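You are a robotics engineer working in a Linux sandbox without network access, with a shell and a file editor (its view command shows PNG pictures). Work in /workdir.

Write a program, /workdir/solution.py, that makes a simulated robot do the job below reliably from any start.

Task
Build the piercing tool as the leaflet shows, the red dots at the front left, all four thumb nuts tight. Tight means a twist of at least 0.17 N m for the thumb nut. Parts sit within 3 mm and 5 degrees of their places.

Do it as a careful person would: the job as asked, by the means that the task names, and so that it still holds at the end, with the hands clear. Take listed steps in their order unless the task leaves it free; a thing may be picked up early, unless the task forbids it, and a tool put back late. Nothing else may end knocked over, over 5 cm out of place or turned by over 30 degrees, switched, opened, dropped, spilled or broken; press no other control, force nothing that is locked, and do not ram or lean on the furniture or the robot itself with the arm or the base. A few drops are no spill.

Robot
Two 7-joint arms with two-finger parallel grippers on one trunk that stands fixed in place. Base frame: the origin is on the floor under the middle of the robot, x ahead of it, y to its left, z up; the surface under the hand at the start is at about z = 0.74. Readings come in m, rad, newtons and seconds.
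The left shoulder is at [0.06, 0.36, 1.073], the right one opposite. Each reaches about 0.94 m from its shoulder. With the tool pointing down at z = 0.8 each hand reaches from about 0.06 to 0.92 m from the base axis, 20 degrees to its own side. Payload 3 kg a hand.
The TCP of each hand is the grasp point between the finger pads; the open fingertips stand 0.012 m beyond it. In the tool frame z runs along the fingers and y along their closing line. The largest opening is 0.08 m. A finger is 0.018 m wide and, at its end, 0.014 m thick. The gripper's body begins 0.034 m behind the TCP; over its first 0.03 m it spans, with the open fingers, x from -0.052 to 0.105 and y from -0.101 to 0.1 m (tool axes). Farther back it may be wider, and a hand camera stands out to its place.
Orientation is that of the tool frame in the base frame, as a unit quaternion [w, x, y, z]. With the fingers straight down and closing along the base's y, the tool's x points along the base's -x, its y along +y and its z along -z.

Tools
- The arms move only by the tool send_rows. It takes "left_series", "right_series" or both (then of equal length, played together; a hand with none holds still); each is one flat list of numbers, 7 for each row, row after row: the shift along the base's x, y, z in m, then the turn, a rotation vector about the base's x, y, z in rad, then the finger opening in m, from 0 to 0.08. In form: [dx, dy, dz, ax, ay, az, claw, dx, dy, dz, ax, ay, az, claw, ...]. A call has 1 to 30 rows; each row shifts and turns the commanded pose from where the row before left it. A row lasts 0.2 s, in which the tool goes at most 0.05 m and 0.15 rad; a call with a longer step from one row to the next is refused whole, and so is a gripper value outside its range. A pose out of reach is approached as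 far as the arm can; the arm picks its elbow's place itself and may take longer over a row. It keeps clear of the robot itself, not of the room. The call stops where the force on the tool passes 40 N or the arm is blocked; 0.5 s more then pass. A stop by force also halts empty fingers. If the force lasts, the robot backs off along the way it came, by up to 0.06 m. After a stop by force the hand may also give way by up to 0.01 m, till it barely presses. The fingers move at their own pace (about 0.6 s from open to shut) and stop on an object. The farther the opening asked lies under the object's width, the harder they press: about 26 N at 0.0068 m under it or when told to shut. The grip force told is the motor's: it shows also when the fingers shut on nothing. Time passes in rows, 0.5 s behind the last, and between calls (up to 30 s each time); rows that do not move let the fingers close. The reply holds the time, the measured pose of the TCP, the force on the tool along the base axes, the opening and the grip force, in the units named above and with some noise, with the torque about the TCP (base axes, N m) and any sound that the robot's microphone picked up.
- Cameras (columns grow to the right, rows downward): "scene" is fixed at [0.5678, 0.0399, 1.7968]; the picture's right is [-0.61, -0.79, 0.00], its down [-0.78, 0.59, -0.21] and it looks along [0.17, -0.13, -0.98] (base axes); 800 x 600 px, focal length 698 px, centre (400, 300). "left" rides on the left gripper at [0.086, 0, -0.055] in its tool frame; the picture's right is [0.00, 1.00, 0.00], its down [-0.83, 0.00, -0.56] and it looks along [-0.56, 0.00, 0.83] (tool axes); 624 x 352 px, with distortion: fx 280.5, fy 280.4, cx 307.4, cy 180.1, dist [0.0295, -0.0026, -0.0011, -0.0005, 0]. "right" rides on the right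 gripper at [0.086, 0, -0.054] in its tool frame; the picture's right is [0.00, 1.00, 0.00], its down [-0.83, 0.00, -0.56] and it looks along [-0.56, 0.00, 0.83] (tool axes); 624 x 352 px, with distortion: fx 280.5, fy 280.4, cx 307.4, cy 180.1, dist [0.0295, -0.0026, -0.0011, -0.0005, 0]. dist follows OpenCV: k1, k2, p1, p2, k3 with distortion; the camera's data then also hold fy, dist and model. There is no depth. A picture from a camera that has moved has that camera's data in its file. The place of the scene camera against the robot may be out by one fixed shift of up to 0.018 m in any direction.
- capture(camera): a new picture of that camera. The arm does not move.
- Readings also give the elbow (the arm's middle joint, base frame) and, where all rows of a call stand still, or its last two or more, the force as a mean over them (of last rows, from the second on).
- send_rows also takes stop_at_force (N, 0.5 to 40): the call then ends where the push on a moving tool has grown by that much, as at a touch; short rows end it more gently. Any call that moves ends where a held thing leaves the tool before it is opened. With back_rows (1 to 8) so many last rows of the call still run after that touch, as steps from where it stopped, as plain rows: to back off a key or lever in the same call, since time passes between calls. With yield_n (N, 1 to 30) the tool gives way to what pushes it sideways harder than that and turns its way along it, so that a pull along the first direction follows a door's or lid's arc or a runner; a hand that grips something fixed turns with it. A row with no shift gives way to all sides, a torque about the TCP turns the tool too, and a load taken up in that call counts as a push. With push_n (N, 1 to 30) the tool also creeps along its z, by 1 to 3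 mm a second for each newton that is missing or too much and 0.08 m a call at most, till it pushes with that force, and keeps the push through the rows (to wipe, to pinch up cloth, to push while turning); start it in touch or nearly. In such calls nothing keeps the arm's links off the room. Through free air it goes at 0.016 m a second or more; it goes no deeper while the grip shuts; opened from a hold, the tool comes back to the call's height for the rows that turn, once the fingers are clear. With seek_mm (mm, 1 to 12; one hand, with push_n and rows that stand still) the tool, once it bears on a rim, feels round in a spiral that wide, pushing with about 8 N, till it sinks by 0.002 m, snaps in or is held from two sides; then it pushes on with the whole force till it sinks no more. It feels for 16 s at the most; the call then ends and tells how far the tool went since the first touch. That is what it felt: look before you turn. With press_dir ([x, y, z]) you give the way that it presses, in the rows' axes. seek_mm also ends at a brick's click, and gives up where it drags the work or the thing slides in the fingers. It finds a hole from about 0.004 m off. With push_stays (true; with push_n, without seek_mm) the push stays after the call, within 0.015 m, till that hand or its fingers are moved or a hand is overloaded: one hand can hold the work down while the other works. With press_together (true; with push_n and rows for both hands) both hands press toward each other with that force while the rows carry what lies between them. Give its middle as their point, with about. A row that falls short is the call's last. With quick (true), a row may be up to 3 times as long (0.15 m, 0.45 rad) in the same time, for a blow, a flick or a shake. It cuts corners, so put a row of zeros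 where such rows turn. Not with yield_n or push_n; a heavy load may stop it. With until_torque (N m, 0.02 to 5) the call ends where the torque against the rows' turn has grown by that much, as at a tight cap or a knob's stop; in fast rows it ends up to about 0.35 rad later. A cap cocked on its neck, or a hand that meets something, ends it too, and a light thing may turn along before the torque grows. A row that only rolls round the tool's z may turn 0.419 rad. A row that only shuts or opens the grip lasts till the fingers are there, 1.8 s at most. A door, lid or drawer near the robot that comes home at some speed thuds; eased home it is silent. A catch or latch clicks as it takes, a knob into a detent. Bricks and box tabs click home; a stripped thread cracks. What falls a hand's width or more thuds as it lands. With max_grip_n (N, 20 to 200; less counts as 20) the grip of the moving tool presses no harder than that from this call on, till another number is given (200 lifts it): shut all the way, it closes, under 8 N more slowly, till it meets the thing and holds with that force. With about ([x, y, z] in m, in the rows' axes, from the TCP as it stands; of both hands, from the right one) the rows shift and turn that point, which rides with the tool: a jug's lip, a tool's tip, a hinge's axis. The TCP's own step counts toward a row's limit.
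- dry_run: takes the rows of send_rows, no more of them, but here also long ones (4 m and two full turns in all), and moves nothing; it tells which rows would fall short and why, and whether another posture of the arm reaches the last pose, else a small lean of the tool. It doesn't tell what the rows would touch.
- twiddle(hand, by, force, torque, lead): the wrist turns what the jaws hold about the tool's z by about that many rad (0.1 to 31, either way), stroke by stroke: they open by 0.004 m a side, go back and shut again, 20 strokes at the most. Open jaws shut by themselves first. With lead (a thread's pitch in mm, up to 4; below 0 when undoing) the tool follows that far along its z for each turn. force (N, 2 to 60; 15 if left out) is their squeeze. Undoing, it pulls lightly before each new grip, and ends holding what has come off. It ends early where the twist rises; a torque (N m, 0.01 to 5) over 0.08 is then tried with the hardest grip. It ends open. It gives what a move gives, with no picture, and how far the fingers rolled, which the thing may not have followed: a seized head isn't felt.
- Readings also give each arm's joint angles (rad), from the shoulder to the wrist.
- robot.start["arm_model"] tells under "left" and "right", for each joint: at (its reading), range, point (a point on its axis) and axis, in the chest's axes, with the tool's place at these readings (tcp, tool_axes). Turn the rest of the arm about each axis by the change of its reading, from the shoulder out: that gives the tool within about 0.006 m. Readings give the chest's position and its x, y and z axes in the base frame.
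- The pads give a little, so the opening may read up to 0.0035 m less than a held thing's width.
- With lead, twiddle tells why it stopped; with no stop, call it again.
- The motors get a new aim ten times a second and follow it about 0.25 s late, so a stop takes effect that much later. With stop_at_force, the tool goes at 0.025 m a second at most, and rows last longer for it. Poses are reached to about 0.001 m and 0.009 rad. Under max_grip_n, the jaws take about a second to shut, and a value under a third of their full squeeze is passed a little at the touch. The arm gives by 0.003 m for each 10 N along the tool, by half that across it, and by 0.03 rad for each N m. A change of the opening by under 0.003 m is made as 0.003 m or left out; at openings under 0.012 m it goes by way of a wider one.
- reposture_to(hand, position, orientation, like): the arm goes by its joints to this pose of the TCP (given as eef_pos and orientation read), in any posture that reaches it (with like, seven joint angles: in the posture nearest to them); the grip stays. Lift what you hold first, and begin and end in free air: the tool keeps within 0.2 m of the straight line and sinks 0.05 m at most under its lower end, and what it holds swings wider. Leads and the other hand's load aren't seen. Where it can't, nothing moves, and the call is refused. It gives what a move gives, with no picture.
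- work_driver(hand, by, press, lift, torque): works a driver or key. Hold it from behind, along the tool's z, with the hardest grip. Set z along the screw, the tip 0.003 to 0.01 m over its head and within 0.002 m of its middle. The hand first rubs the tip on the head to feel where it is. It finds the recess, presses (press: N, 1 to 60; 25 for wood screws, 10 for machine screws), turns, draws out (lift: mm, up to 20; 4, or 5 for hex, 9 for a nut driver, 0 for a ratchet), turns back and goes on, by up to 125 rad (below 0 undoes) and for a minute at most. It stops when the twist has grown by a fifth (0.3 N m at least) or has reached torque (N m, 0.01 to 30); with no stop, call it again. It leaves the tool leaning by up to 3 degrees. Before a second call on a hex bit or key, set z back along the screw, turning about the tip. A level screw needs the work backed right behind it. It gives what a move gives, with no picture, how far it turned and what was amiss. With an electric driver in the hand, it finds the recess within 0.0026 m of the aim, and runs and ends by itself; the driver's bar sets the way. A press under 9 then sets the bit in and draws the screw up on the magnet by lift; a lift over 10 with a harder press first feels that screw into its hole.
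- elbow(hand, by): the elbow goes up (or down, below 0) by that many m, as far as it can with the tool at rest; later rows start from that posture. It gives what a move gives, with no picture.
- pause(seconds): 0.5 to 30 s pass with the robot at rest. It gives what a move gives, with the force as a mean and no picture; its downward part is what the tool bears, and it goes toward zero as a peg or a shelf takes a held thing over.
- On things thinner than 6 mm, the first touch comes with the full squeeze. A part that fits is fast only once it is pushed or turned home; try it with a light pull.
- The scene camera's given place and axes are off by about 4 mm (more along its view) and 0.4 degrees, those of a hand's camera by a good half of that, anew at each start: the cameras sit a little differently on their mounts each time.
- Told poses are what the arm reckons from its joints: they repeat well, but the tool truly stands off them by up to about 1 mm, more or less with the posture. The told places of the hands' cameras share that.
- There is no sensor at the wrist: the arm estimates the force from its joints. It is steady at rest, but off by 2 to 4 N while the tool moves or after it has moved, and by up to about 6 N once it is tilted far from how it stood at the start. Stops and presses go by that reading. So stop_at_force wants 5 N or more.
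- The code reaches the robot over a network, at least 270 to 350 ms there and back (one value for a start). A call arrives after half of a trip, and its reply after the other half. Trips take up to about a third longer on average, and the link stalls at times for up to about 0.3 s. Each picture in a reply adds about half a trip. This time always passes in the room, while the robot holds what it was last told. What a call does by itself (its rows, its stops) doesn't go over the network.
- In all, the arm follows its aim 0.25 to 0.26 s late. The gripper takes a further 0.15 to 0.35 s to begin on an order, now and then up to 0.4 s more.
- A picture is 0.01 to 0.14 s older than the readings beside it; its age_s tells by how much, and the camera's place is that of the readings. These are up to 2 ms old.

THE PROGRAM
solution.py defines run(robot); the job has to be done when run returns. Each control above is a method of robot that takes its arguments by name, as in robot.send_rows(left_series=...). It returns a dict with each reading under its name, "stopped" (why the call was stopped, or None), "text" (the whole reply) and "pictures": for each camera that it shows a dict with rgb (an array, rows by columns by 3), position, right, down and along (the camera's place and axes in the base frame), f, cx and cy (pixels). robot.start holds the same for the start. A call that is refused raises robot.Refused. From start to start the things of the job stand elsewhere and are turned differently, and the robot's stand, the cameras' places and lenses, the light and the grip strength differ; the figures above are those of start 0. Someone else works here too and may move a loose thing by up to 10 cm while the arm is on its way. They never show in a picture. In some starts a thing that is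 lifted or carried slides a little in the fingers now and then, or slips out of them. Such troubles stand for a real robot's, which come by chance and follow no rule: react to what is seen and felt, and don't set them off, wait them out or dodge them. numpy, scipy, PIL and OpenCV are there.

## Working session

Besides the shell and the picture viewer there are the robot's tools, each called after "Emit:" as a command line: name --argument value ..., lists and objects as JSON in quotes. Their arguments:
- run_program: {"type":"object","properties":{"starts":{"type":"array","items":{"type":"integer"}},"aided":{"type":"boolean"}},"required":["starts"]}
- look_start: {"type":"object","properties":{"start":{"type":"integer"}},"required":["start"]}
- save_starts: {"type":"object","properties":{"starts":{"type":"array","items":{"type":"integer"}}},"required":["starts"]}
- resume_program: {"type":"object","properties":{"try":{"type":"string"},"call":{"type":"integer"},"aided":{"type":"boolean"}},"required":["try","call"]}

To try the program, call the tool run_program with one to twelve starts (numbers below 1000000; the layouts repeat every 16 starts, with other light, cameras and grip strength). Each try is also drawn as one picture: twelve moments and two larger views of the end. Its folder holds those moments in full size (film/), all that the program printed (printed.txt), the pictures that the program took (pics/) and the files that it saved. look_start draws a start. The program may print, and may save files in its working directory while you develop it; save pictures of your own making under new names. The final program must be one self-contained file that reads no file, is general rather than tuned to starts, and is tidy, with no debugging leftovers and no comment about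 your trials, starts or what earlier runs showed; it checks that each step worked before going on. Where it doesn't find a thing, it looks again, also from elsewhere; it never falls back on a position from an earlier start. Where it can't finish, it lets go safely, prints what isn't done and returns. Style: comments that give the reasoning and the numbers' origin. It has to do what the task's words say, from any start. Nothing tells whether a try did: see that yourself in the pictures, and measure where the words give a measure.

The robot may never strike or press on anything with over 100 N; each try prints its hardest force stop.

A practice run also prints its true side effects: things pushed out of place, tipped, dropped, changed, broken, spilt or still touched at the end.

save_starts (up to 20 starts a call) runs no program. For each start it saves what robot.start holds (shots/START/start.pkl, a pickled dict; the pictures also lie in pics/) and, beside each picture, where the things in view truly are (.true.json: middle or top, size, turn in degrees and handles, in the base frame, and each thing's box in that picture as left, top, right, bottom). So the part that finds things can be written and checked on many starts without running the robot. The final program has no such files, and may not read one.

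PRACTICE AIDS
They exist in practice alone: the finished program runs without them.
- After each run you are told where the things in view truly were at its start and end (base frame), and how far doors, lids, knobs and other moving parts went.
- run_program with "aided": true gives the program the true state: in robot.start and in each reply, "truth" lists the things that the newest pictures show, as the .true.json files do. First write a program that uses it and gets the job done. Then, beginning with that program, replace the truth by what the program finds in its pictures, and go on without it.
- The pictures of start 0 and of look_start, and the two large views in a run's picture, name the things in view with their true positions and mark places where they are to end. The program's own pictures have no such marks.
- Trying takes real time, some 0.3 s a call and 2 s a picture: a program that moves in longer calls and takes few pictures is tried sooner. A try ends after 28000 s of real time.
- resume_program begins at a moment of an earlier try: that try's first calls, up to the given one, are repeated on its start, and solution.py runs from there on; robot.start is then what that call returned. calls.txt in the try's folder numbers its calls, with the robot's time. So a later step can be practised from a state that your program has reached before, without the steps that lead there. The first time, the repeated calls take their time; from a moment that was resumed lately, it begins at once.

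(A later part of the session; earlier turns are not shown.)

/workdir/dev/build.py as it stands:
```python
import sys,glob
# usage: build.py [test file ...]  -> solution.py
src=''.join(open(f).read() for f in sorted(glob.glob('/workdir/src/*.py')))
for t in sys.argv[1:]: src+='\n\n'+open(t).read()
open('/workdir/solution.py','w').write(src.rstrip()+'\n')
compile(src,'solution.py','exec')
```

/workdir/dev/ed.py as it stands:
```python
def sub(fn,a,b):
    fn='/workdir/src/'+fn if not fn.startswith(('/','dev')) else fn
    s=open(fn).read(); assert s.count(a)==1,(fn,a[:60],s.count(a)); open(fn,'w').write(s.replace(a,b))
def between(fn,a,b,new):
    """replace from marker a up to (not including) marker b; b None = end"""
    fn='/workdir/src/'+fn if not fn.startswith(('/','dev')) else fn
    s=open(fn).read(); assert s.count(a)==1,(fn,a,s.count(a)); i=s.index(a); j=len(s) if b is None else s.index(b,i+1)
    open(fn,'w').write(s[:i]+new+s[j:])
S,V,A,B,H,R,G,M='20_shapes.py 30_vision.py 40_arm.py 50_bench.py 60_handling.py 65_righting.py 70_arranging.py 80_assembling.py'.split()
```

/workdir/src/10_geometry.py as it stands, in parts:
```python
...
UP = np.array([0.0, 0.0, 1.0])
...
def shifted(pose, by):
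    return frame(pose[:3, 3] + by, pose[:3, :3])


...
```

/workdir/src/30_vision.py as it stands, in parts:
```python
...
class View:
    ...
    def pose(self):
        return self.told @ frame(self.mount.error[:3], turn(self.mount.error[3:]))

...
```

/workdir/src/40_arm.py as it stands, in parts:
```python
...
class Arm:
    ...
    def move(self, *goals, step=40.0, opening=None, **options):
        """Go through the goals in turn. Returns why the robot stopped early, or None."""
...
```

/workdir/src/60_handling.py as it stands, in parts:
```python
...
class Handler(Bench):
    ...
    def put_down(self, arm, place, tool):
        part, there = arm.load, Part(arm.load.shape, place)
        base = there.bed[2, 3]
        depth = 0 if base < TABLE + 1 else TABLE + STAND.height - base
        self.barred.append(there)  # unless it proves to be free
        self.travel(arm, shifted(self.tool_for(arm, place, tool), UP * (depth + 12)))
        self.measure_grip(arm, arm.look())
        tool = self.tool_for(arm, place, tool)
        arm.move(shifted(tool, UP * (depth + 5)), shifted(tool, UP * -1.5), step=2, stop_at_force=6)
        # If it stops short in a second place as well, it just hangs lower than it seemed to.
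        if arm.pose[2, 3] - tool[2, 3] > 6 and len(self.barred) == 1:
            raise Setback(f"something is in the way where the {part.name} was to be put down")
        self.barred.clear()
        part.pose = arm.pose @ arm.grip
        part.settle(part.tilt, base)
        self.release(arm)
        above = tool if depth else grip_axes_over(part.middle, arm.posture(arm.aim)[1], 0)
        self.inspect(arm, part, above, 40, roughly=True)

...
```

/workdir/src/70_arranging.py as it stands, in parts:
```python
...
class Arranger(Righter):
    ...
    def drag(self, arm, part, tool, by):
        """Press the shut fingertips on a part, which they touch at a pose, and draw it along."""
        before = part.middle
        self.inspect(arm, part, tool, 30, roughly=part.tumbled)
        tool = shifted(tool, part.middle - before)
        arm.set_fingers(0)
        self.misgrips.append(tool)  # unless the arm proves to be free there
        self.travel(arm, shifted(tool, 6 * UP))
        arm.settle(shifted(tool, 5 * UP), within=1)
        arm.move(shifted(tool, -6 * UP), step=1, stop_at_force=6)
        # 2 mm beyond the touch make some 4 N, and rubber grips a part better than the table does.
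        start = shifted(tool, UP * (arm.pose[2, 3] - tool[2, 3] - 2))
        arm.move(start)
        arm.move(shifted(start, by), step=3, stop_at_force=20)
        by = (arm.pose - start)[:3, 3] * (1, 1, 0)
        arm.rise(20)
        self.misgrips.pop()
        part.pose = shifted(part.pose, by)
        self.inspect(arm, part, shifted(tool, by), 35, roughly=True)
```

```bash
cd /workdir && cp -r src src_bak6 && python3 - <<'EOF'
exec(open('/workdir/dev/ed.py').read())
sub(G,'''        # 2 mm beyond the touch make some 4 N, and rubber grips a part better than the table does.
        start = shifted(tool, UP * (arm.pose[2, 3] - tool[2, 3] - 2))
''','''        # Each mm beyond the touch makes some 2 N. Pressed on with more than a part's weight, the
        # rubber grips it better than the table does.
        start = shifted(tool, UP * (arm.pose[2, 3] - tool[2, 3] - (2 if part.shape.round else 3.5)))
''')
sub(H,'''        arm.move(shifted(tool, UP * (depth + 5)), shifted(tool, UP * -1.5), step=2, stop_at_force=6)
''','''        # Close to the trunk the arm is stiff, so the last rows are short.
        heights = depth + 5, *np.arange(3.5, -2, -1)
        arm.move(*[shifted(tool, UP * height) for height in heights], step=2, stop_at_force=6)
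''')
EOF
cat src/30_vision.py
```

```text
# ---------------------------------------------------------------- pictures

class Mount:
    """How a hand camera truly sits, relative to its told place and axes."""

    # The task puts the error at some 2 to 3 mm and a quarter of a degree.
    SPREAD = np.array([3, 3, 3, 0.006, 0.006, 0.006])

    def __init__(self):
        self.error = np.zeros(6)


# Colours as logs of red over green, of blue over green and of brightness, each less the table's
# in the same picture, which takes out light and colour cast. Ranges as measured on the parts.
COLOURS = {
    "blue": ((-0.60, 0.22, -9), (-0.08, 0.70, 9)),
    "brass": ((0.05, -1.20, -9), (0.45, -0.36, 9)),
    "wood": ((0.22, -0.38, -9), (0.45, -0.15, 9)),
    "steel": ((0.045, -0.06, -0.7), (0.16, 0.12, 9)),
    "black": ((0.02, -0.02, -9), (0.18, 0.16, -0.3)),
    "red": ((0.45, -0.80, -9), (9, 0.60, 9)),
}
# The stretch of the table between its front edge and the leaflet, as far as the arms reach.
AREA_LOW, AREA_HIGH = np.array([540.0, -680.0]), np.array([1000.0, 440.0])


def area_grid(step, z):
    x, y = np.meshgrid(*map(np.arange, AREA_LOW, AREA_HIGH, (step, step)), indexing="ij")
    return np.stack([x, y, np.full(x.shape, z)], -1)


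def floor_plan(parts):
    """A function that tells how far points lie from the nearest of the parts, seen from above."""
    free = np.ones(np.flip(AREA_HIGH - AREA_LOW).astype(int), np.uint8)
    for part in parts:
        corners = carry(part.pose, np.vstack(part.shape.hulls))[:, :2] - AREA_LOW
        cv2.fillConvexPoly(free, cv2.convexHull(corners.round().astype(np.int32)), 0)
    distances = cv2.distanceTransform(free, cv2.DIST_L2, 5)

    def distance(points):
        at = (points[..., :2] - AREA_LOW).astype(int).clip(0, np.flip(free.shape) - 1)
        return distances[at[..., 1], at[..., 0]]
    return distance


class View:
    """A picture with all that is needed to lay shapes into it."""

    def __init__(self, picture, mount, tool, opening):
        axes = np.column_stack([picture["right"], picture["down"], picture["along"]])
        self.told = frame(1000 * np.asarray(picture["position"]), turn(turn_vector(axes)))
        self.focal = np.array([picture["f"], picture.get("fy", picture["f"])])
        self.centre = np.array([picture["cx"], picture["cy"]])
        self.distortion = picture.get("dist", np.zeros(5))
        self.mount, self.tool = mount, tool
        self.fingers = [carry(tool, hull_of(solid)) for solid in finger_solids(opening)]
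        self.image = cv2.GaussianBlur(picture["rgb"].astype(np.float32) / 255, (0, 0), 0.6)
        self.tints = None

    @property
    def pose(self):
        return self.told @ frame(self.mount.error[:3], turn(self.mount.error[3:]))

    def project(self, points):
        local = carry(inverse(self.pose), points)
        depth = local[..., 2].clip(1e-3)
        x, y = (local[..., 0] / depth).clip(-2, 2), (local[..., 1] / depth).clip(-2, 2)
        k1, k2, p1, p2, k3 = self.distortion
        square = x * x + y * y
        gain = 1 + square * (k1 + square * (k2 + square * k3))
        bent = np.stack([x * gain + 2 * p1 * x * y + p2 * (square + 2 * x * x),
                         y * gain + 2 * p2 * x * y + p1 * (square + 2 * y * y)], -1)
        return bent * self.focal + self.centre

    def shows(self, points, others=(), blots=()):
        """Which points are in the picture, and behind neither a finger nor one of the others.

        Blots are parts whose whole image is left out, whatever lies before or behind.
        """
        clear = np.zeros(self.image.shape[:2], np.uint8)
        clear[3:-3, 3:-3] = 1
        for hull in self.fingers + [carry(p.pose, hull) for p in blots for hull in p.shape.hulls]:
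            hull = hull[carry(inverse(self.pose), hull)[:, 2] > 10]
            if len(hull):
                pixels = self.project(hull).round().astype(np.int32)
                cv2.fillConvexPoly(clear, cv2.convexHull(pixels), 0)
        pixels = self.project(points).round().astype(int).clip(0, np.flip(clear.shape) - 1)
        shown, eye = clear[pixels[..., 1], pixels[..., 0]] > 0, self.pose[:3, 3]
        if others and shown.any():
            middle = points[shown].mean(0)
            ray, spread = unit(middle - eye), norm(points[shown] - middle).max()
            for other in others:
                if norm(np.cross(other.middle - eye, ray)) < other.shape.radius + spread:
                    local = inverse(other.pose)
                    shown[shown] = ~hidden_by(other.shape.solids, carry(local, points[shown]),
                                              carry(local, eye), 0.8)
        return shown

    @staticmethod
    def sample(image, pixels):
        pixels = np.atleast_3d(pixels.T).T.astype(np.float32)
        return cv2.remap(image, pixels[..., 0], pixels[..., 1], cv2.INTER_LINEAR)

    def brightness(self, points):
        return self.sample(self.image, self.project(points)).mean(-1)

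    def has_colour(self, colour, points):
        if self.tints is None:
            red, green, blue = cv2.split(np.log(cv2.GaussianBlur(self.image, (0, 0), 0.7) + 0.02))
            tints = cv2.merge([red - green, blue - green, green])
            grid = area_grid(6, TABLE)
            table = self.sample(tints, self.project(grid))[self.shows(grid)]
            # Shadows outnumber highlights, so the lit table lies above the median brightness.
            self.tints = tints - np.float32([*np.median(table[:, :2], 0),
                                             np.percentile(table[:, 2], 70)])
        low, high = COLOURS[colour]
        tints = self.sample(self.tints, self.project(points)).reshape(points.shape)
        return ((tints > low) & (tints < high)).all(-1)

    def match(self, part, others, reach):
        """Look across each visible edge of a part, up to reach pixels off, for the picture's edge.

        Returns the points, their trust, the unit normals in the picture, and the offsets in
        pixels and the contrasts of what was found along these.
        """
        edges = part.shape.edges(carry(inverse(part.pose), self.pose[:3, 3]))
        points = carry(part.pose, edges[:, :3])
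        shown = self.shows(points, [other for other in others if other is not part])
        points, edges = points[shown], edges[shown]
        tangents, trust = edges[:, 3:6] @ part.pose[:3, :3].T, edges[:, 6]
        if not len(points):
            return points, trust, np.zeros((0, 2)), np.zeros(0), np.zeros(0)
        pixels = self.project(points)
        ahead = unit(self.project(points + 0.1 * tangents) - pixels)
        normals = ahead[:, ::-1] * (1, -1)
        offsets = np.arange(-reach - 1, reach + 1.01, 0.5)
        line = pixels[:, None] + normals[:, None] * offsets[:, None]
        before, on, after = (self.sample(self.image, line + k * ahead[:, None]) for k in (-1, 0, 1))
        profile = (before + on + after) / 3
        across = norm(profile[:, 2:] - profile[:, :-2])
        # What changes along the edge as well is grain, wear or some other edge that crosses it.
        strength = across - 0.5 * norm(after - before)[:, 1:-1] / 2
        peaks = (across[:, 1:-1] >= across[:, :-2]) & (across[:, 1:-1] > across[:, 2:])
        nearness = np.exp(-0.5 * (offsets[2:-2] / (0.6 * reach)) ** 2)
        best = np.argmax(peaks * strength[:, 1:-1] * nearness, 1)
        rows = np.arange(len(points))
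        low, top, high = (across[rows, best + k] for k in range(3))
        fine = 0.25 * (low - high) / np.minimum(low - 2 * top + high, -1e-9)
        contrasts = peaks[rows, best] * strength[rows, best + 1]
        return points, trust, normals, offsets[best + 2] + fine.clip(-0.25, 0.25), contrasts


GRAIN = 0.012  # contrast from one pixel to the next that a picture's grain seldom passes
# How far a fit may take a part from where it is expected: shifts in mm, then turns in rad.
ON_TABLE = np.array([20, 20, 1e-3, 1e-5, 1e-5, 0.3])
ASKEW = np.array([20, 20, 10, 0.2, 0.2, 0.3])


def fit(parts, views, others=(), spread=ON_TABLE, axes=np.eye(3), mounts=(),
        reaches=(5, 3, 2, 1.5)):
    """Move the parts, and the cameras' mounts if given, until their edges lie on the pictures'.

    Gauss-Newton with Cauchy weights; each round looks for the edges anew and less far off.
    The spread holds along the given axes.
    """
    unknowns = list(parts) + list(mounts)
    spreads = np.concatenate([spread] * len(parts) + [Mount.SPREAD] * len(mounts))
    gone = np.concatenate([np.zeros(6 * len(parts))] + [mount.error for mount in mounts])
    scene = list(dict.fromkeys([*parts, *others]))
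    for reach in reaches:
        slopes, misses, weights = [], [], []
        for view, part in itertools.product(views, parts):
            points, trust, normals, offsets, contrasts = view.match(part, scene, reach)
            camera = view.pose
            local = carry(inverse(camera), points)
            pull = np.column_stack([normals, -(normals * local[:, :2]).sum(1) / local[:, 2]])
            pull *= view.focal[0] / local[:, 2:]  # pixels for each mm that the point moves
            slope = np.zeros((len(points), len(unknowns), 6))
            if view.mount in mounts:
                slope[:, unknowns.index(view.mount)] = -np.hstack([pull, np.cross(local, pull)])
            pull = pull @ camera[:3, :3].T
            slope[:, unknowns.index(part)] = np.hstack(
                [pull @ axes, np.cross(points - part.middle, pull) @ axes])
            slopes.append(slope.reshape(len(points), len(gone)))
            misses.append(offsets)
            weights.append(trust * (contrasts / GRAIN / 3 - 0.2).clip(0, 1))
        slope, miss, weight = np.vstack(slopes) * spreads, np.hstack(misses), np.hstack(weights)
        step = np.zeros(len(gone))
        for scale in np.geomspace(reach / 2, reach / 4, 6):
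            weighted = slope.T * weight / (1 + ((miss - slope @ step) / scale) ** 2)
            step = np.linalg.solve(weighted @ slope + np.eye(len(gone)),
                                   weighted @ miss - gone / spreads)
        step *= spreads
        gone += step
        for unknown, change in zip(unknowns, step.reshape(-1, 6)):
            if unknown in mounts:
                unknown.error = unknown.error + change
            else:
                turned = pivoted(unknown.pose, unknown.middle, axes @ change[3:])
                unknown.pose = shifted(turned, axes @ change[:3])


def support(part, views, others=()):
    """The shares of a part's edges and of its colour that the pictures bear out."""
    others = [other for other in others if other is not part]
    borne, edges, paint = 0, 0, []
    for view in views:
        _, trust, _, offsets, contrasts = view.match(part, others, 2)
        borne += trust @ ((contrasts > GRAIN) & (np.abs(offsets) < 0.8))
        edges += trust.sum()
        # The top face has the truest colour, where the camera looks well onto it.
        towards = unit(carry(inverse(part.pose), view.pose[:3, 3]) - UP * part.shape.top)
        points = carry(part.pose, part.shape.paint if towards[2] > 0.4 else part.shape.core)
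        paint.extend(view.has_colour(part.shape.colour, points)[view.shows(points, others)])
    return borne / (edges + 3), sum(paint) / (len(paint) + 2)


def proposals(shape, rest, views, known, ground=None):
    """Places, best first, where the views agree on a shape's colour in a level cut through it.

    Rest is its pose over the origin; ground is a known part that it may lie on.
    """
    step, upright = 1.5 if shape.round else 3.0, rest[2, 2] > 0.99
    middle = shape.centre if shape.round else shape.solids[0, :3]
    level = carry(rest, UP * (shape.top - 0.6) if upright else middle)[2]
    grid = area_grid(step, level)
    shown = [view.shows(grid, blots=[part for part in known if part is not ground])
             for view in views]
    votes = sum(seen & view.has_colour(shape.colour, grid) for view, seen in zip(views, shown))
    evidence = votes / (sum(shown) + 0.3)

    span = np.arange(-shape.radius, shape.radius, 1.0)
    cut = np.array(list(itertools.product(span, span, [level])))
    local = carry(inverse(rest), cut)
    depth = distance_to(shape.solids[:len(shape.solids) if shape.round else 1], local)
    solid = distance_to(shape.holes, local) > 0.8 if upright and shape.holes else True
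    inside, around = (cut[chosen][::max(1, chosen.sum() // 60) | 1, :2]
                      for chosen in ((depth < -0.5) & solid, abs(depth - 4) < 0.5))
    blur = int(shape.width / step) | 1
    cells = np.argwhere(cv2.blur(evidence, (blur, blur)) > 0.15)
    if ground:
        cells = cells[floor_plan([ground])(AREA_LOW + step * cells) < 2]
    yaws = np.arange(-180, 0, 3) if not shape.round else [0] if upright else np.arange(0, 360, 10)
    scored = []
    for yaw in np.array(yaws) * DEG:
        def mean(points):
            at = cells[:, None] + (points @ turn(UP * yaw)[:2, :2].T / step).round().astype(int)
            at = at.clip(0, np.array(evidence.shape) - 1)
            return evidence[at[..., 0], at[..., 1]].mean(1)
        scored.append(np.column_stack([mean(inside) - 0.7 * mean(around), cells,
                                       np.full(len(cells), yaw)]))
    scored = np.vstack(scored)
    while len(scored) and scored[:, 0].max() > 0.15:
        best = scored[scored[:, 0].argmax()]
        yield flat(*(AREA_LOW + step * best[1:3]), 0, best[3])
        scored = scored[step * norm(scored[:, 1:3] - best[1:3]) > 0.8 * shape.width]


def dot_shows(part, views):
    """Whether a plate's red dot, if it has one, shows where its pose puts it."""
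    if not part.shape.dot:
        return True
    dot = carry(part.pose, [part.shape.dot])
    votes = [view.has_colour("red", dot)[0] for view in views
             if view.shows(dot)[0] and unit(view.pose[:3, 3] - dot[0]) @ part.pose[:3, 2] > 0.2]
    return sum(votes) > 0.25 * len(votes)


def chamfer_is_up(button, views, others):
    """Whether a standing die button is upside down. The chamfer that belongs below makes that
    end's outline fall 0.65 mm short of the full radius, as measured from the bore's middle."""
    radius, bore = button.shape.width / 2, button.shape.holes[0][3]
    steps, ring = np.arange(-2.4, 2.4, 0.1), np.array([along(angle) for angle in ALL_ROUND])
    middles = button.middle + [[(x, y, button.shape.height / 2)] for x in steps for y in steps]
    shortfalls, contrasts = [], []
    for view in views:
        outside, inside = (view.brightness(middles + (bore + by) * ring) for by in (0.6, -0.6))
        middle = middles[np.log((outside + 0.02) / (inside + 0.02)).mean(1).argmax(), 0]
        # Only the far rim stands out against the table. Pairs to both sides cancel a shift.
        away = heading(middle - view.pose[:3, 3])
        rays = np.array([along(away + side * angle * DEG)
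                         for angle in range(30, 76, 5) for side in (-1, 1)])
        profile = view.brightness(middle + (radius + steps)[:, None, None] * rays)
        rise = (profile[8:] - profile[:-8]) * view.shows(middle + radius * rays, others)
        shortfalls.extend(-steps[rise.argmax(0) + 4].reshape(-1, 2).mean(1))
        contrasts.extend(rise.max(0).reshape(-1, 2).min(1).clip(1e-4))
    return np.average(shortfalls, weights=np.power(contrasts, 3)) > 0.3


def trial_fits(shape, poses, views, known, far=(), spread=ON_TABLE):
    """(share of edges, share of colour, part) for a fit from each pose, best first."""
    trials = [Part(shape, pose) for pose in poses]
    views = [view for view in views if view.shows(trials[0].skin[::5]).any()] or views
    for trial in trials:
        fit([trial], views, known, spread, reaches=(*far, 7, 5, 3, 2, 1.5))
    return sorted(((*support(trial, views, known), trial) for trial in trials),
                  key=first, reverse=True)


def plate_fits(shape, place, rests, views, known, *leeway):
    """Colour tells a plate's place only roughly: first find its sides, then its ends."""
    sides = [place @ flat(0, y, 0) @ rest for y in (0, -8, 8) for rest in rests]
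    pose = trial_fits(shape, sides, views, known, *leeway)[0][2].pose
    return [trial_fits(shape, [pose @ flat(x, 0, 0, spin) for x in range(-21, 22, 7)],
                       views, known, *leeway)[0] for spin in ((0, np.pi) if shape.dot else (0,))]


def leaning_fits(shape, place, rest, views, known):
    """Fits for a plate that leans on something. The five best views do for the rough work."""
    level = Part(shape, place @ rest)
    best = sorted(views, key=lambda view: (norm(view.pose[:3, 3] - level.middle)
                                           / (view.shows(level.skin, known).sum() + 1)))[:5]
    rests = [shape.laid(turn((roll * DEG, pitch * DEG, 0)) @ rest[:3, :3], level.bed[2, 3])
             for roll, pitch in [(0, 5), (0, -5), (0, 14), (0, -14), (20, 0), (-20, 0)]]
    rough = plate_fits(shape, place, rests, best, known, (14, 10), ASKEW)
    fits = trial_fits(shape, [trial.pose for _, _, trial in rough], views, known, spread=ASKEW)
    # So free a fit has to be clearly better than a level one.
    return [(edges - 0.05, paint, trial) for edges, paint, trial in fits]


def sightings(wanted, views, known, tilt, base, ground):
    """(score, part) for whatever looks like one of the wanted parts at that tilt and height."""
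    shapes = list(dict.fromkeys(part.shape for part in wanted))
    typical = shapes[len(shapes) // 2]
    lying = typical.round and np.sin(tilt) > 0.1
    places = proposals(typical, typical.resting(tilt, base), views, known, ground)
    for place, shape in itertools.product(
            itertools.islice(places, len(wanted) + (3 if typical.round else 1)), shapes):
        rest = shape.resting(tilt, base)
        if shape.round:
            fits = trial_fits(shape, [place @ flat(0, 0, 0, spin) @ rest
                                      for spin in (ALL_ROUND[::6] if lying else [0])], views, known)
        else:
            fits = plate_fits(shape, place, [rest], views, known)
            if wanted[0].pose is not None and shape is not STAND:
                fits += leaning_fits(shape, place, rest, views, known)
        for edges, paint, trial in fits:
            # A lying part shows mostly its flanks, whose edges are faint.
            if (edges > (0.33 if lying else 0.45) and paint > 0.3 and trial.middle[0] > AREA_LOW[0]
                    and not any(part.overlaps(trial) for part in known)):
                if dot_shows(trial, views):
                    yield edges, trial
                elif trial.tumbled:
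                    yield edges - 0.15, trial


def search(wanted, views, known, rests, is_clutter):
    """Give the wanted parts, which all look alike but for their size, the best places seen.

    Each of the rests is a tilt, a height and the known part that offers this height, if any.
    """
    found = []
    for edges, trial in (one for rest in rests for one in sightings(wanted, views, known, *rest)):
        found.append((edges, trial))
        if edges > 0.7 and not (trial.shape.round or trial.tumbled):
            break  # a plate in a wrong pose does not get so far
    placed = []
    for edges, trial in sorted(found, key=first, reverse=True):
        free = [part for part in wanted if part.shape is trial.shape and part not in placed]
        if free and not (any(part.overlaps(trial) for part in placed) or is_clutter(trial, edges)):
            free[0].pose = trial.pose
            placed.append(free[0])
    return placed
```

```bash
cd /workdir && awk 'length>100' src/*.py; python3 dev/build.py; python3 -m pyflakes solution.py 2>&1 | head; python3 -c "import solution; print('ok')"; grep -n -i "dev\b\|debug\|truth\|pickle\|open(\|trial run\|start [0-9]" solution.py; wc -l solution.py; md5sum solution.py; cp solution.py /workdir/dev/final_a.py; free -m | head -2
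```

```text
python3.13: No module named pyflakes
ok
2335 solution.py
4b63c57448134a6c55779ceb93d1ce83  solution.py
               total        used        free      shared  buff/cache   available
Mem:            3984         443        3263          13         566        3540
```

Emit:
run_program --starts '[160,161,162,163,164,165]'

```text
start 160: the program ran to its end; ended at 1680 s after 743 calls; force stops 0; side effects: none; picture: runs/071_start160/film.png
truly, at the start (base frame, m): bolster middle [0.793, -0.109, 0.796], turned -82.0 degrees; die plate middle [0.901, -0.269, 0.747], turned -92.0 degrees; small die button middle [0.678, 0.186, 0.751], turned -86.0 degrees; small punch middle [0.88, 0.172, 0.773], turned -118.0 degrees; medium die button middle [0.754, 0.068, 0.751], turned -124.0 degrees; medium punch middle [0.857, 0.128, 0.773], turned -118.0 degrees; large die button middle [0.782, 0.108, 0.751], turned -69.0 degrees; large punch middle [0.904, 0.216, 0.773], turned -118.0 degrees; spacer middle [0.608, -0.054, 0.746], turned -90.0 degrees; spacer middle [0.679, 0.128, 0.746], turned -55.0 degrees; stripper plate middle [0.751, -0.371, 0.745], turned -88.0 degrees; die spring middle [0.624, 0.12, 0.77], turned -118.0 degrees; die spring middle [0.719, 0.175, 0.77], turned -81.0 degrees; punch holder middle [0.767, -0.508, 0.761], turned -16.0 degrees; backing plate middle [0.654, -0.356, 0.75], turned -126.0 degrees; thumb nut middle [0.703, -0.031, 0.747], turned -60.0 degrees
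truly, at the end (base frame, m): bolster middle [0.691, -0.052, 0.796], turned -87.0 degrees; die plate middle [0.691, -0.052, 0.772], turned -87.0 degrees; small punch middle [0.69, -0.026, 0.823], turned -30.0 degrees; medium punch middle [0.691, -0.05, 0.823], turned -31.0 degrees; large punch middle [0.693, -0.077, 0.823], turned -60.0 degrees; spacer middle [0.694, -0.104, 0.785], turned 136.0 degrees; stripper plate middle [0.691, -0.052, 0.796], turned -87.0 degrees; die spring middle [0.685, 0.047, 0.795], turned -118.0 degrees; die spring middle [0.697, -0.15, 0.795], turned 119.0 degrees; punch holder middle [0.691, -0.052, 0.847], turned -87.0 degrees; backing plate middle [0.691, -0.052, 0.85], turned -87.0 degrees; thumb nut middle [0.694, -0.104, 0.808], turned 102.0 degrees; thumb nut middle [0.688, 0.0, 0.867], turned 13.0 degrees; thumb nut middle [0.694, -0.104, 0.867], turned -22.0 degrees; thumb nut middle [0.688, 0.0, 0.808], turned -36.0 degrees
in place: die plate
in place: small die button
in place: medium die button
in place: large die button
in place: left spacer
in place: right spacer
in place: stripper plate
in place: lower left thumb nut
in place: lower right thumb nut
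in place: left die spring
in place: right die spring
in place: punch holder
in place: small punch
in place: medium punch
in place: large punch
in place: backing plate
in place: upper left thumb nut
in place: upper right thumb nut
all is built

start 161: the program ran to its end; ended at 2089 s after 941 calls; force stops 0; side effects: none; picture: runs/071_start161/film.png
truly, at the start (base frame, m): bolster middle [0.769, -0.139, 0.796], turned -98.0 degrees; die plate middle [0.914, -0.234, 0.747], turned -79.0 degrees; small die button middle [0.799, 0.204, 0.751], turned -110.0 degrees; small punch middle [0.897, 0.12, 0.773], turned -71.0 degrees; medium die button middle [0.779, 0.028, 0.751], turned -67.0 degrees; medium punch middle [0.913, 0.073, 0.773], turned -71.0 degrees; large die button middle [0.795, 0.143, 0.751], turned -108.0 degrees; large punch middle [0.88, 0.167, 0.773], turned -71.0 degrees; spacer middle [0.636, 0.066, 0.746], turned -78.0 degrees; spacer middle [0.695, 0.069, 0.746], turned -72.0 degrees; stripper plate middle [0.788, -0.355, 0.745], turned -76.0 degrees; die spring middle [0.656, 0.237, 0.77], turned -64.0 degrees; die spring middle [0.73, 0.219, 0.77], turned -105.0 degrees; punch holder middle [0.719, -0.5, 0.761], turned -17.0 degrees; backing plate middle [0.641, -0.363, 0.75], turned -75.0 degrees; thumb nut middle [0.594, -0.089, 0.747], turned -96.0 degrees
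truly, at the end (base frame, m): bolster middle [0.701, -0.029, 0.796], turned -87.0 degrees; die plate middle [0.701, -0.029, 0.772], turned -87.0 degrees; small punch middle [0.7, -0.003, 0.823], turned 6.0 degrees; medium punch middle [0.701, -0.027, 0.823], turned 3.0 degrees; large punch middle [0.702, -0.054, 0.823], turned -18.0 degrees; spacer middle [0.704, -0.08, 0.785], turned 57.0 degrees; stripper plate middle [0.701, -0.029, 0.796], turned -87.0 degrees; die spring middle [0.706, -0.126, 0.795], turned 135.0 degrees; die spring middle [0.696, 0.071, 0.795], turned -115.0 degrees; punch holder middle [0.701, -0.029, 0.847], turned -88.0 degrees; backing plate middle [0.701, -0.029, 0.85], turned -88.0 degrees; thumb nut middle [0.703, -0.081, 0.867], turned -4.0 degrees; thumb nut middle [0.703, -0.08, 0.808], turned 8.0 degrees; thumb nut middle [0.699, 0.023, 0.867], turned -24.0 degrees; thumb nut middle [0.699, 0.023, 0.808], turned -62.0 degrees
in place: die plate
in place: small die button
in place: medium die button
setback: what was held has slipped out
in place: large die button
in place: left spacer
in place: right spacer
in place: stripper plate
in place: lower left thumb nut
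in place: lower right thumb nut
in place: left die spring
in place: right die spring
in place: punch holder
in place: small punch
in place: medium punch
in place: large punch
in place: backing plate
in place: upper left thumb nut
in place: upper right thumb nut
all is built

start 162: the program ran to its end; ended at 2071 s after 931 calls; force stops 0; side effects: none; picture: runs/071_start162/film.png
truly, at the start (base frame, m): bolster middle [0.817, -0.107, 0.796], turned -118.0 degrees; die plate middle [0.928, -0.324, 0.747], turned -108.0 degrees; small die button middle [0.761, 0.148, 0.751], turned -97.0 degrees; small punch middle [0.841, 0.181, 0.773], turned -97.0 degrees; medium die button middle [0.76, 0.069, 0.751], turned -56.0 degrees; medium punch middle [0.835, 0.131, 0.773], turned -97.0 degrees; large die button middle [0.821, 0.045, 0.751], turned -79.0 degrees; large punch middle [0.848, 0.23, 0.773], turned -97.0 degrees; spacer middle [0.687, 0.047, 0.746], turned -63.0 degrees; spacer middle [0.664, 0.111, 0.746], turned -79.0 degrees; stripper plate middle [0.824, -0.321, 0.745], turned -111.0 degrees; die spring middle [0.674, 0.185, 0.77], turned -75.0 degrees; die spring middle [0.771, 0.243, 0.77], turned -88.0 degrees; punch holder middle [0.766, -0.497, 0.761], turned 12.0 degrees; backing plate middle [0.693, -0.357, 0.75], turned -81.0 degrees; thumb nut middle [0.637, -0.012, 0.747], turned -121.0 degrees
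truly, at the end (base frame, m): bolster middle [0.71, -0.02, 0.796], turned -86.0 degrees; die plate middle [0.711, -0.02, 0.772], turned -86.0 degrees; small punch middle [0.709, 0.006, 0.823], turned -28.0 degrees; medium punch middle [0.71, -0.018, 0.823], turned -17.0 degrees; large punch middle [0.712, -0.045, 0.823], turned -79.0 degrees; spacer middle [0.714, -0.072, 0.785], turned 58.0 degrees; stripper plate middle [0.71, -0.019, 0.796], turned -86.0 degrees; die spring middle [0.704, 0.08, 0.795], turned -85.0 degrees; die spring middle [0.717, -0.118, 0.795], turned 103.0 degrees; punch holder middle [0.71, -0.02, 0.847], turned -86.0 degrees; backing plate middle [0.71, -0.02, 0.85], turned -87.0 degrees; thumb nut middle [0.714, -0.072, 0.808], turned -151.0 degrees; thumb nut middle [0.707, 0.032, 0.867], turned -5.0 degrees; thumb nut middle [0.707, 0.032, 0.808], turned -9.0 degrees; thumb nut middle [0.714, -0.072, 0.867], turned -1.0 degrees
in place: die plate
in place: small die button
in place: medium die button
in place: large die button
in place: left spacer
in place: right spacer
setback: the stripper plate does not show where it should be
in place: stripper plate
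in place: lower left thumb nut
in place: lower right thumb nut
in place: left die spring
in place: right die spring
in place: punch holder
in place: small punch
in place: medium punch
in place: large punch
in place: backing plate
in place: upper left thumb nut
in place: upper right thumb nut
all is built

start 163: the program ran to its end; ended at 2061 s after 940 calls; force stops 0; side effects: none; picture: runs/071_start163/film.png
truly, at the start (base frame, m): bolster middle [0.786, -0.113, 0.796], turned -78.0 degrees; die plate middle [0.868, -0.35, 0.747], turned -73.0 degrees; small die button middle [0.803, 0.178, 0.751], turned -92.0 degrees; small punch middle [0.854, 0.165, 0.773], turned -87.0 degrees; medium die button middle [0.67, 0.033, 0.751], turned -70.0 degrees; medium punch middle [0.857, 0.116, 0.773], turned -87.0 degrees; large die button middle [0.764, 0.133, 0.751], turned -64.0 degrees; large punch middle [0.852, 0.215, 0.773], turned -87.0 degrees; spacer middle [0.698, 0.083, 0.746], turned -119.0 degrees; spacer middle [0.635, 0.099, 0.746], turned -98.0 degrees; stripper plate middle [0.715, -0.336, 0.745], turned -99.0 degrees; die spring middle [0.717, 0.246, 0.77], turned -94.0 degrees; die spring middle [0.782, 0.257, 0.77], turned -78.0 degrees; punch holder middle [0.695, -0.457, 0.761], turned 4.0 degrees; backing plate middle [0.603, -0.332, 0.75], turned -94.0 degrees; thumb nut middle [0.647, -0.021, 0.747], turned -64.0 degrees
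truly, at the end (base frame, m): bolster middle [0.689, -0.05, 0.796], turned -86.0 degrees; die plate middle [0.69, -0.049, 0.772], turned -86.0 degrees; small punch middle [0.687, -0.024, 0.823], turned 20.0 degrees; medium punch middle [0.689, -0.048, 0.823], turned -8.0 degrees; large punch middle [0.691, -0.075, 0.823], turned -48.0 degrees; spacer middle [0.693, -0.102, 0.785], turned 11.0 degrees; stripper plate middle [0.689, -0.05, 0.796], turned -86.0 degrees; die spring middle [0.682, 0.049, 0.795], turned -115.0 degrees; die spring middle [0.696, -0.148, 0.795], turned 118.0 degrees; punch holder middle [0.689, -0.05, 0.847], turned -86.0 degrees; backing plate middle [0.689, -0.05, 0.85], turned -86.0 degrees; thumb nut middle [0.693, -0.101, 0.867], turned 11.0 degrees; thumb nut middle [0.693, -0.102, 0.808], turned 61.0 degrees; thumb nut middle [0.686, 0.002, 0.808], turned 41.0 degrees; thumb nut middle [0.686, 0.002, 0.867], turned -10.0 degrees
setback: what was held has slipped out
in place: die plate
in place: small die button
in place: medium die button
in place: large die button
in place: left spacer
in place: right spacer
in place: stripper plate
setback: the fingers met something on the way to the thumb nut
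in place: lower left thumb nut
in place: lower right thumb nut
setback: what was held has slipped out
in place: left die spring
in place: right die spring
in place: punch holder
in place: small punch
in place: medium punch
in place: large punch
in place: backing plate
in place: upper left thumb nut
in place: upper right thumb nut
all is built

start 164: the program ran to its end; ended at 2295 s after 1071 calls; force stops 0; side effects: none; picture: runs/071_start164/film.png
truly, at the start (base frame, m): bolster middle [0.752, -0.096, 0.796], turned -93.0 degrees; die plate middle [0.865, -0.299, 0.747], turned -74.0 degrees; small die button middle [0.66, 0.177, 0.751], turned -114.0 degrees; small punch middle [0.851, 0.026, 0.773], turned -84.0 degrees; medium die button middle [0.78, 0.077, 0.751], turned -112.0 degrees; medium punch middle [0.856, -0.024, 0.773], turned -84.0 degrees; large die button middle [0.849, 0.152, 0.751], turned -101.0 degrees; large punch middle [0.845, 0.076, 0.773], turned -84.0 degrees; spacer middle [0.583, -0.036, 0.746], turned -125.0 degrees; spacer middle [0.608, 0.103, 0.746], turned -89.0 degrees; stripper plate middle [0.782, -0.32, 0.745], turned -98.0 degrees; die spring middle [0.615, 0.17, 0.77], turned -78.0 degrees; die spring middle [0.731, 0.185, 0.77], turned -67.0 degrees; punch holder middle [0.822, -0.51, 0.761], turned 28.0 degrees; backing plate middle [0.686, -0.342, 0.75], turned -105.0 degrees; thumb nut middle [0.668, 0.03, 0.747], turned -123.0 degrees
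truly, at the end (base frame, m): bolster middle [0.672, -0.05, 0.796], turned -87.0 degrees; die plate middle [0.672, -0.05, 0.772], turned -87.0 degrees; small punch middle [0.67, -0.024, 0.823], turned 36.0 degrees; medium punch middle [0.671, -0.048, 0.823], turned 15.0 degrees; large punch middle [0.673, -0.075, 0.823], turned -24.0 degrees; spacer middle [0.675, -0.102, 0.785], turned 146.0 degrees; stripper plate middle [0.672, -0.05, 0.796], turned -87.0 degrees; die spring middle [0.677, -0.149, 0.795], turned 123.0 degrees; die spring middle [0.665, 0.049, 0.795], turned -81.0 degrees; punch holder middle [0.672, -0.05, 0.847], turned -87.0 degrees; backing plate middle [0.672, -0.05, 0.85], turned -87.0 degrees; thumb nut middle [0.669, 0.002, 0.808], turned -35.0 degrees; thumb nut middle [0.674, -0.102, 0.867], turned 17.0 degrees; thumb nut middle [0.675, -0.102, 0.808], turned 35.0 degrees; thumb nut middle [0.669, 0.002, 0.867], turned 12.0 degrees
setback: what was held has slipped out
in place: die plate
in place: small die button
in place: medium die button
setback: the large die button does not show where it should be
in place: large die button
in place: left spacer
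in place: right spacer
in place: stripper plate
in place: lower left thumb nut
in place: lower right thumb nut
in place: left die spring
in place: right die spring
in place: punch holder
in place: small punch
in place: medium punch
in place: large punch
in place: backing plate
in place: upper left thumb nut
setback: what was held has slipped out
in place: upper right thumb nut
all is built

start 165: the program ran to its end; ended at 1844 s after 825 calls; force stops 0; side effects: none; picture: runs/071_start165/film.png
truly, at the start (base frame, m): bolster middle [0.766, -0.135, 0.796], turned -104.0 degrees; die plate middle [0.901, -0.229, 0.747], turned -110.0 degrees; small die button middle [0.815, 0.198, 0.751], turned -90.0 degrees; small punch middle [0.879, 0.109, 0.773], turned -86.0 degrees; medium die button middle [0.816, 0.088, 0.751], turned -80.0 degrees; medium punch middle [0.883, 0.059, 0.773], turned -86.0 degrees; large die button middle [0.791, 0.03, 0.751], turned -57.0 degrees; large punch middle [0.876, 0.159, 0.773], turned -86.0 degrees; spacer middle [0.748, 0.092, 0.746], turned -101.0 degrees; spacer middle [0.584, 0.05, 0.746], turned -55.0 degrees; stripper plate middle [0.766, -0.374, 0.745], turned -121.0 degrees; die spring middle [0.691, 0.173, 0.77], turned -113.0 degrees; die spring middle [0.785, 0.25, 0.77], turned -63.0 degrees; punch holder middle [0.726, -0.511, 0.761], turned 15.0 degrees; backing plate middle [0.626, -0.361, 0.75], turned -109.0 degrees; thumb nut middle [0.667, -0.008, 0.747], turned -77.0 degrees
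truly, at the end (base frame, m): bolster middle [0.704, -0.028, 0.796], turned -87.0 degrees; die plate middle [0.704, -0.028, 0.772], turned -87.0 degrees; small punch middle [0.703, -0.002, 0.823], turned 4.0 degrees; medium punch middle [0.704, -0.026, 0.823], turned -2.0 degrees; large punch middle [0.705, -0.053, 0.823], turned -23.0 degrees; spacer middle [0.706, -0.08, 0.785], turned 38.0 degrees; stripper plate middle [0.704, -0.028, 0.796], turned -87.0 degrees; die spring middle [0.698, 0.072, 0.795], turned -124.0 degrees; die spring middle [0.71, -0.126, 0.795], turned 127.0 degrees; punch holder middle [0.704, -0.028, 0.847], turned -87.0 degrees; backing plate middle [0.704, -0.028, 0.85], turned -87.0 degrees; thumb nut middle [0.706, -0.08, 0.808], turned 18.0 degrees; thumb nut middle [0.701, 0.024, 0.867], turned -7.0 degrees; thumb nut middle [0.701, 0.024, 0.808], turned -22.0 degrees; thumb nut middle [0.707, -0.08, 0.867], turned 4.0 degrees
in place: die plate
in place: small die button
in place: medium die button
in place: large die button
in place: left spacer
in place: right spacer
in place: stripper plate
in place: lower left thumb nut
in place: lower right thumb nut
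in place: left die spring
in place: right die spring
in place: punch holder
in place: small punch
in place: medium punch
in place: large punch
in place: backing plate
in place: upper left thumb nut
in place: upper right thumb nut
all is built
```

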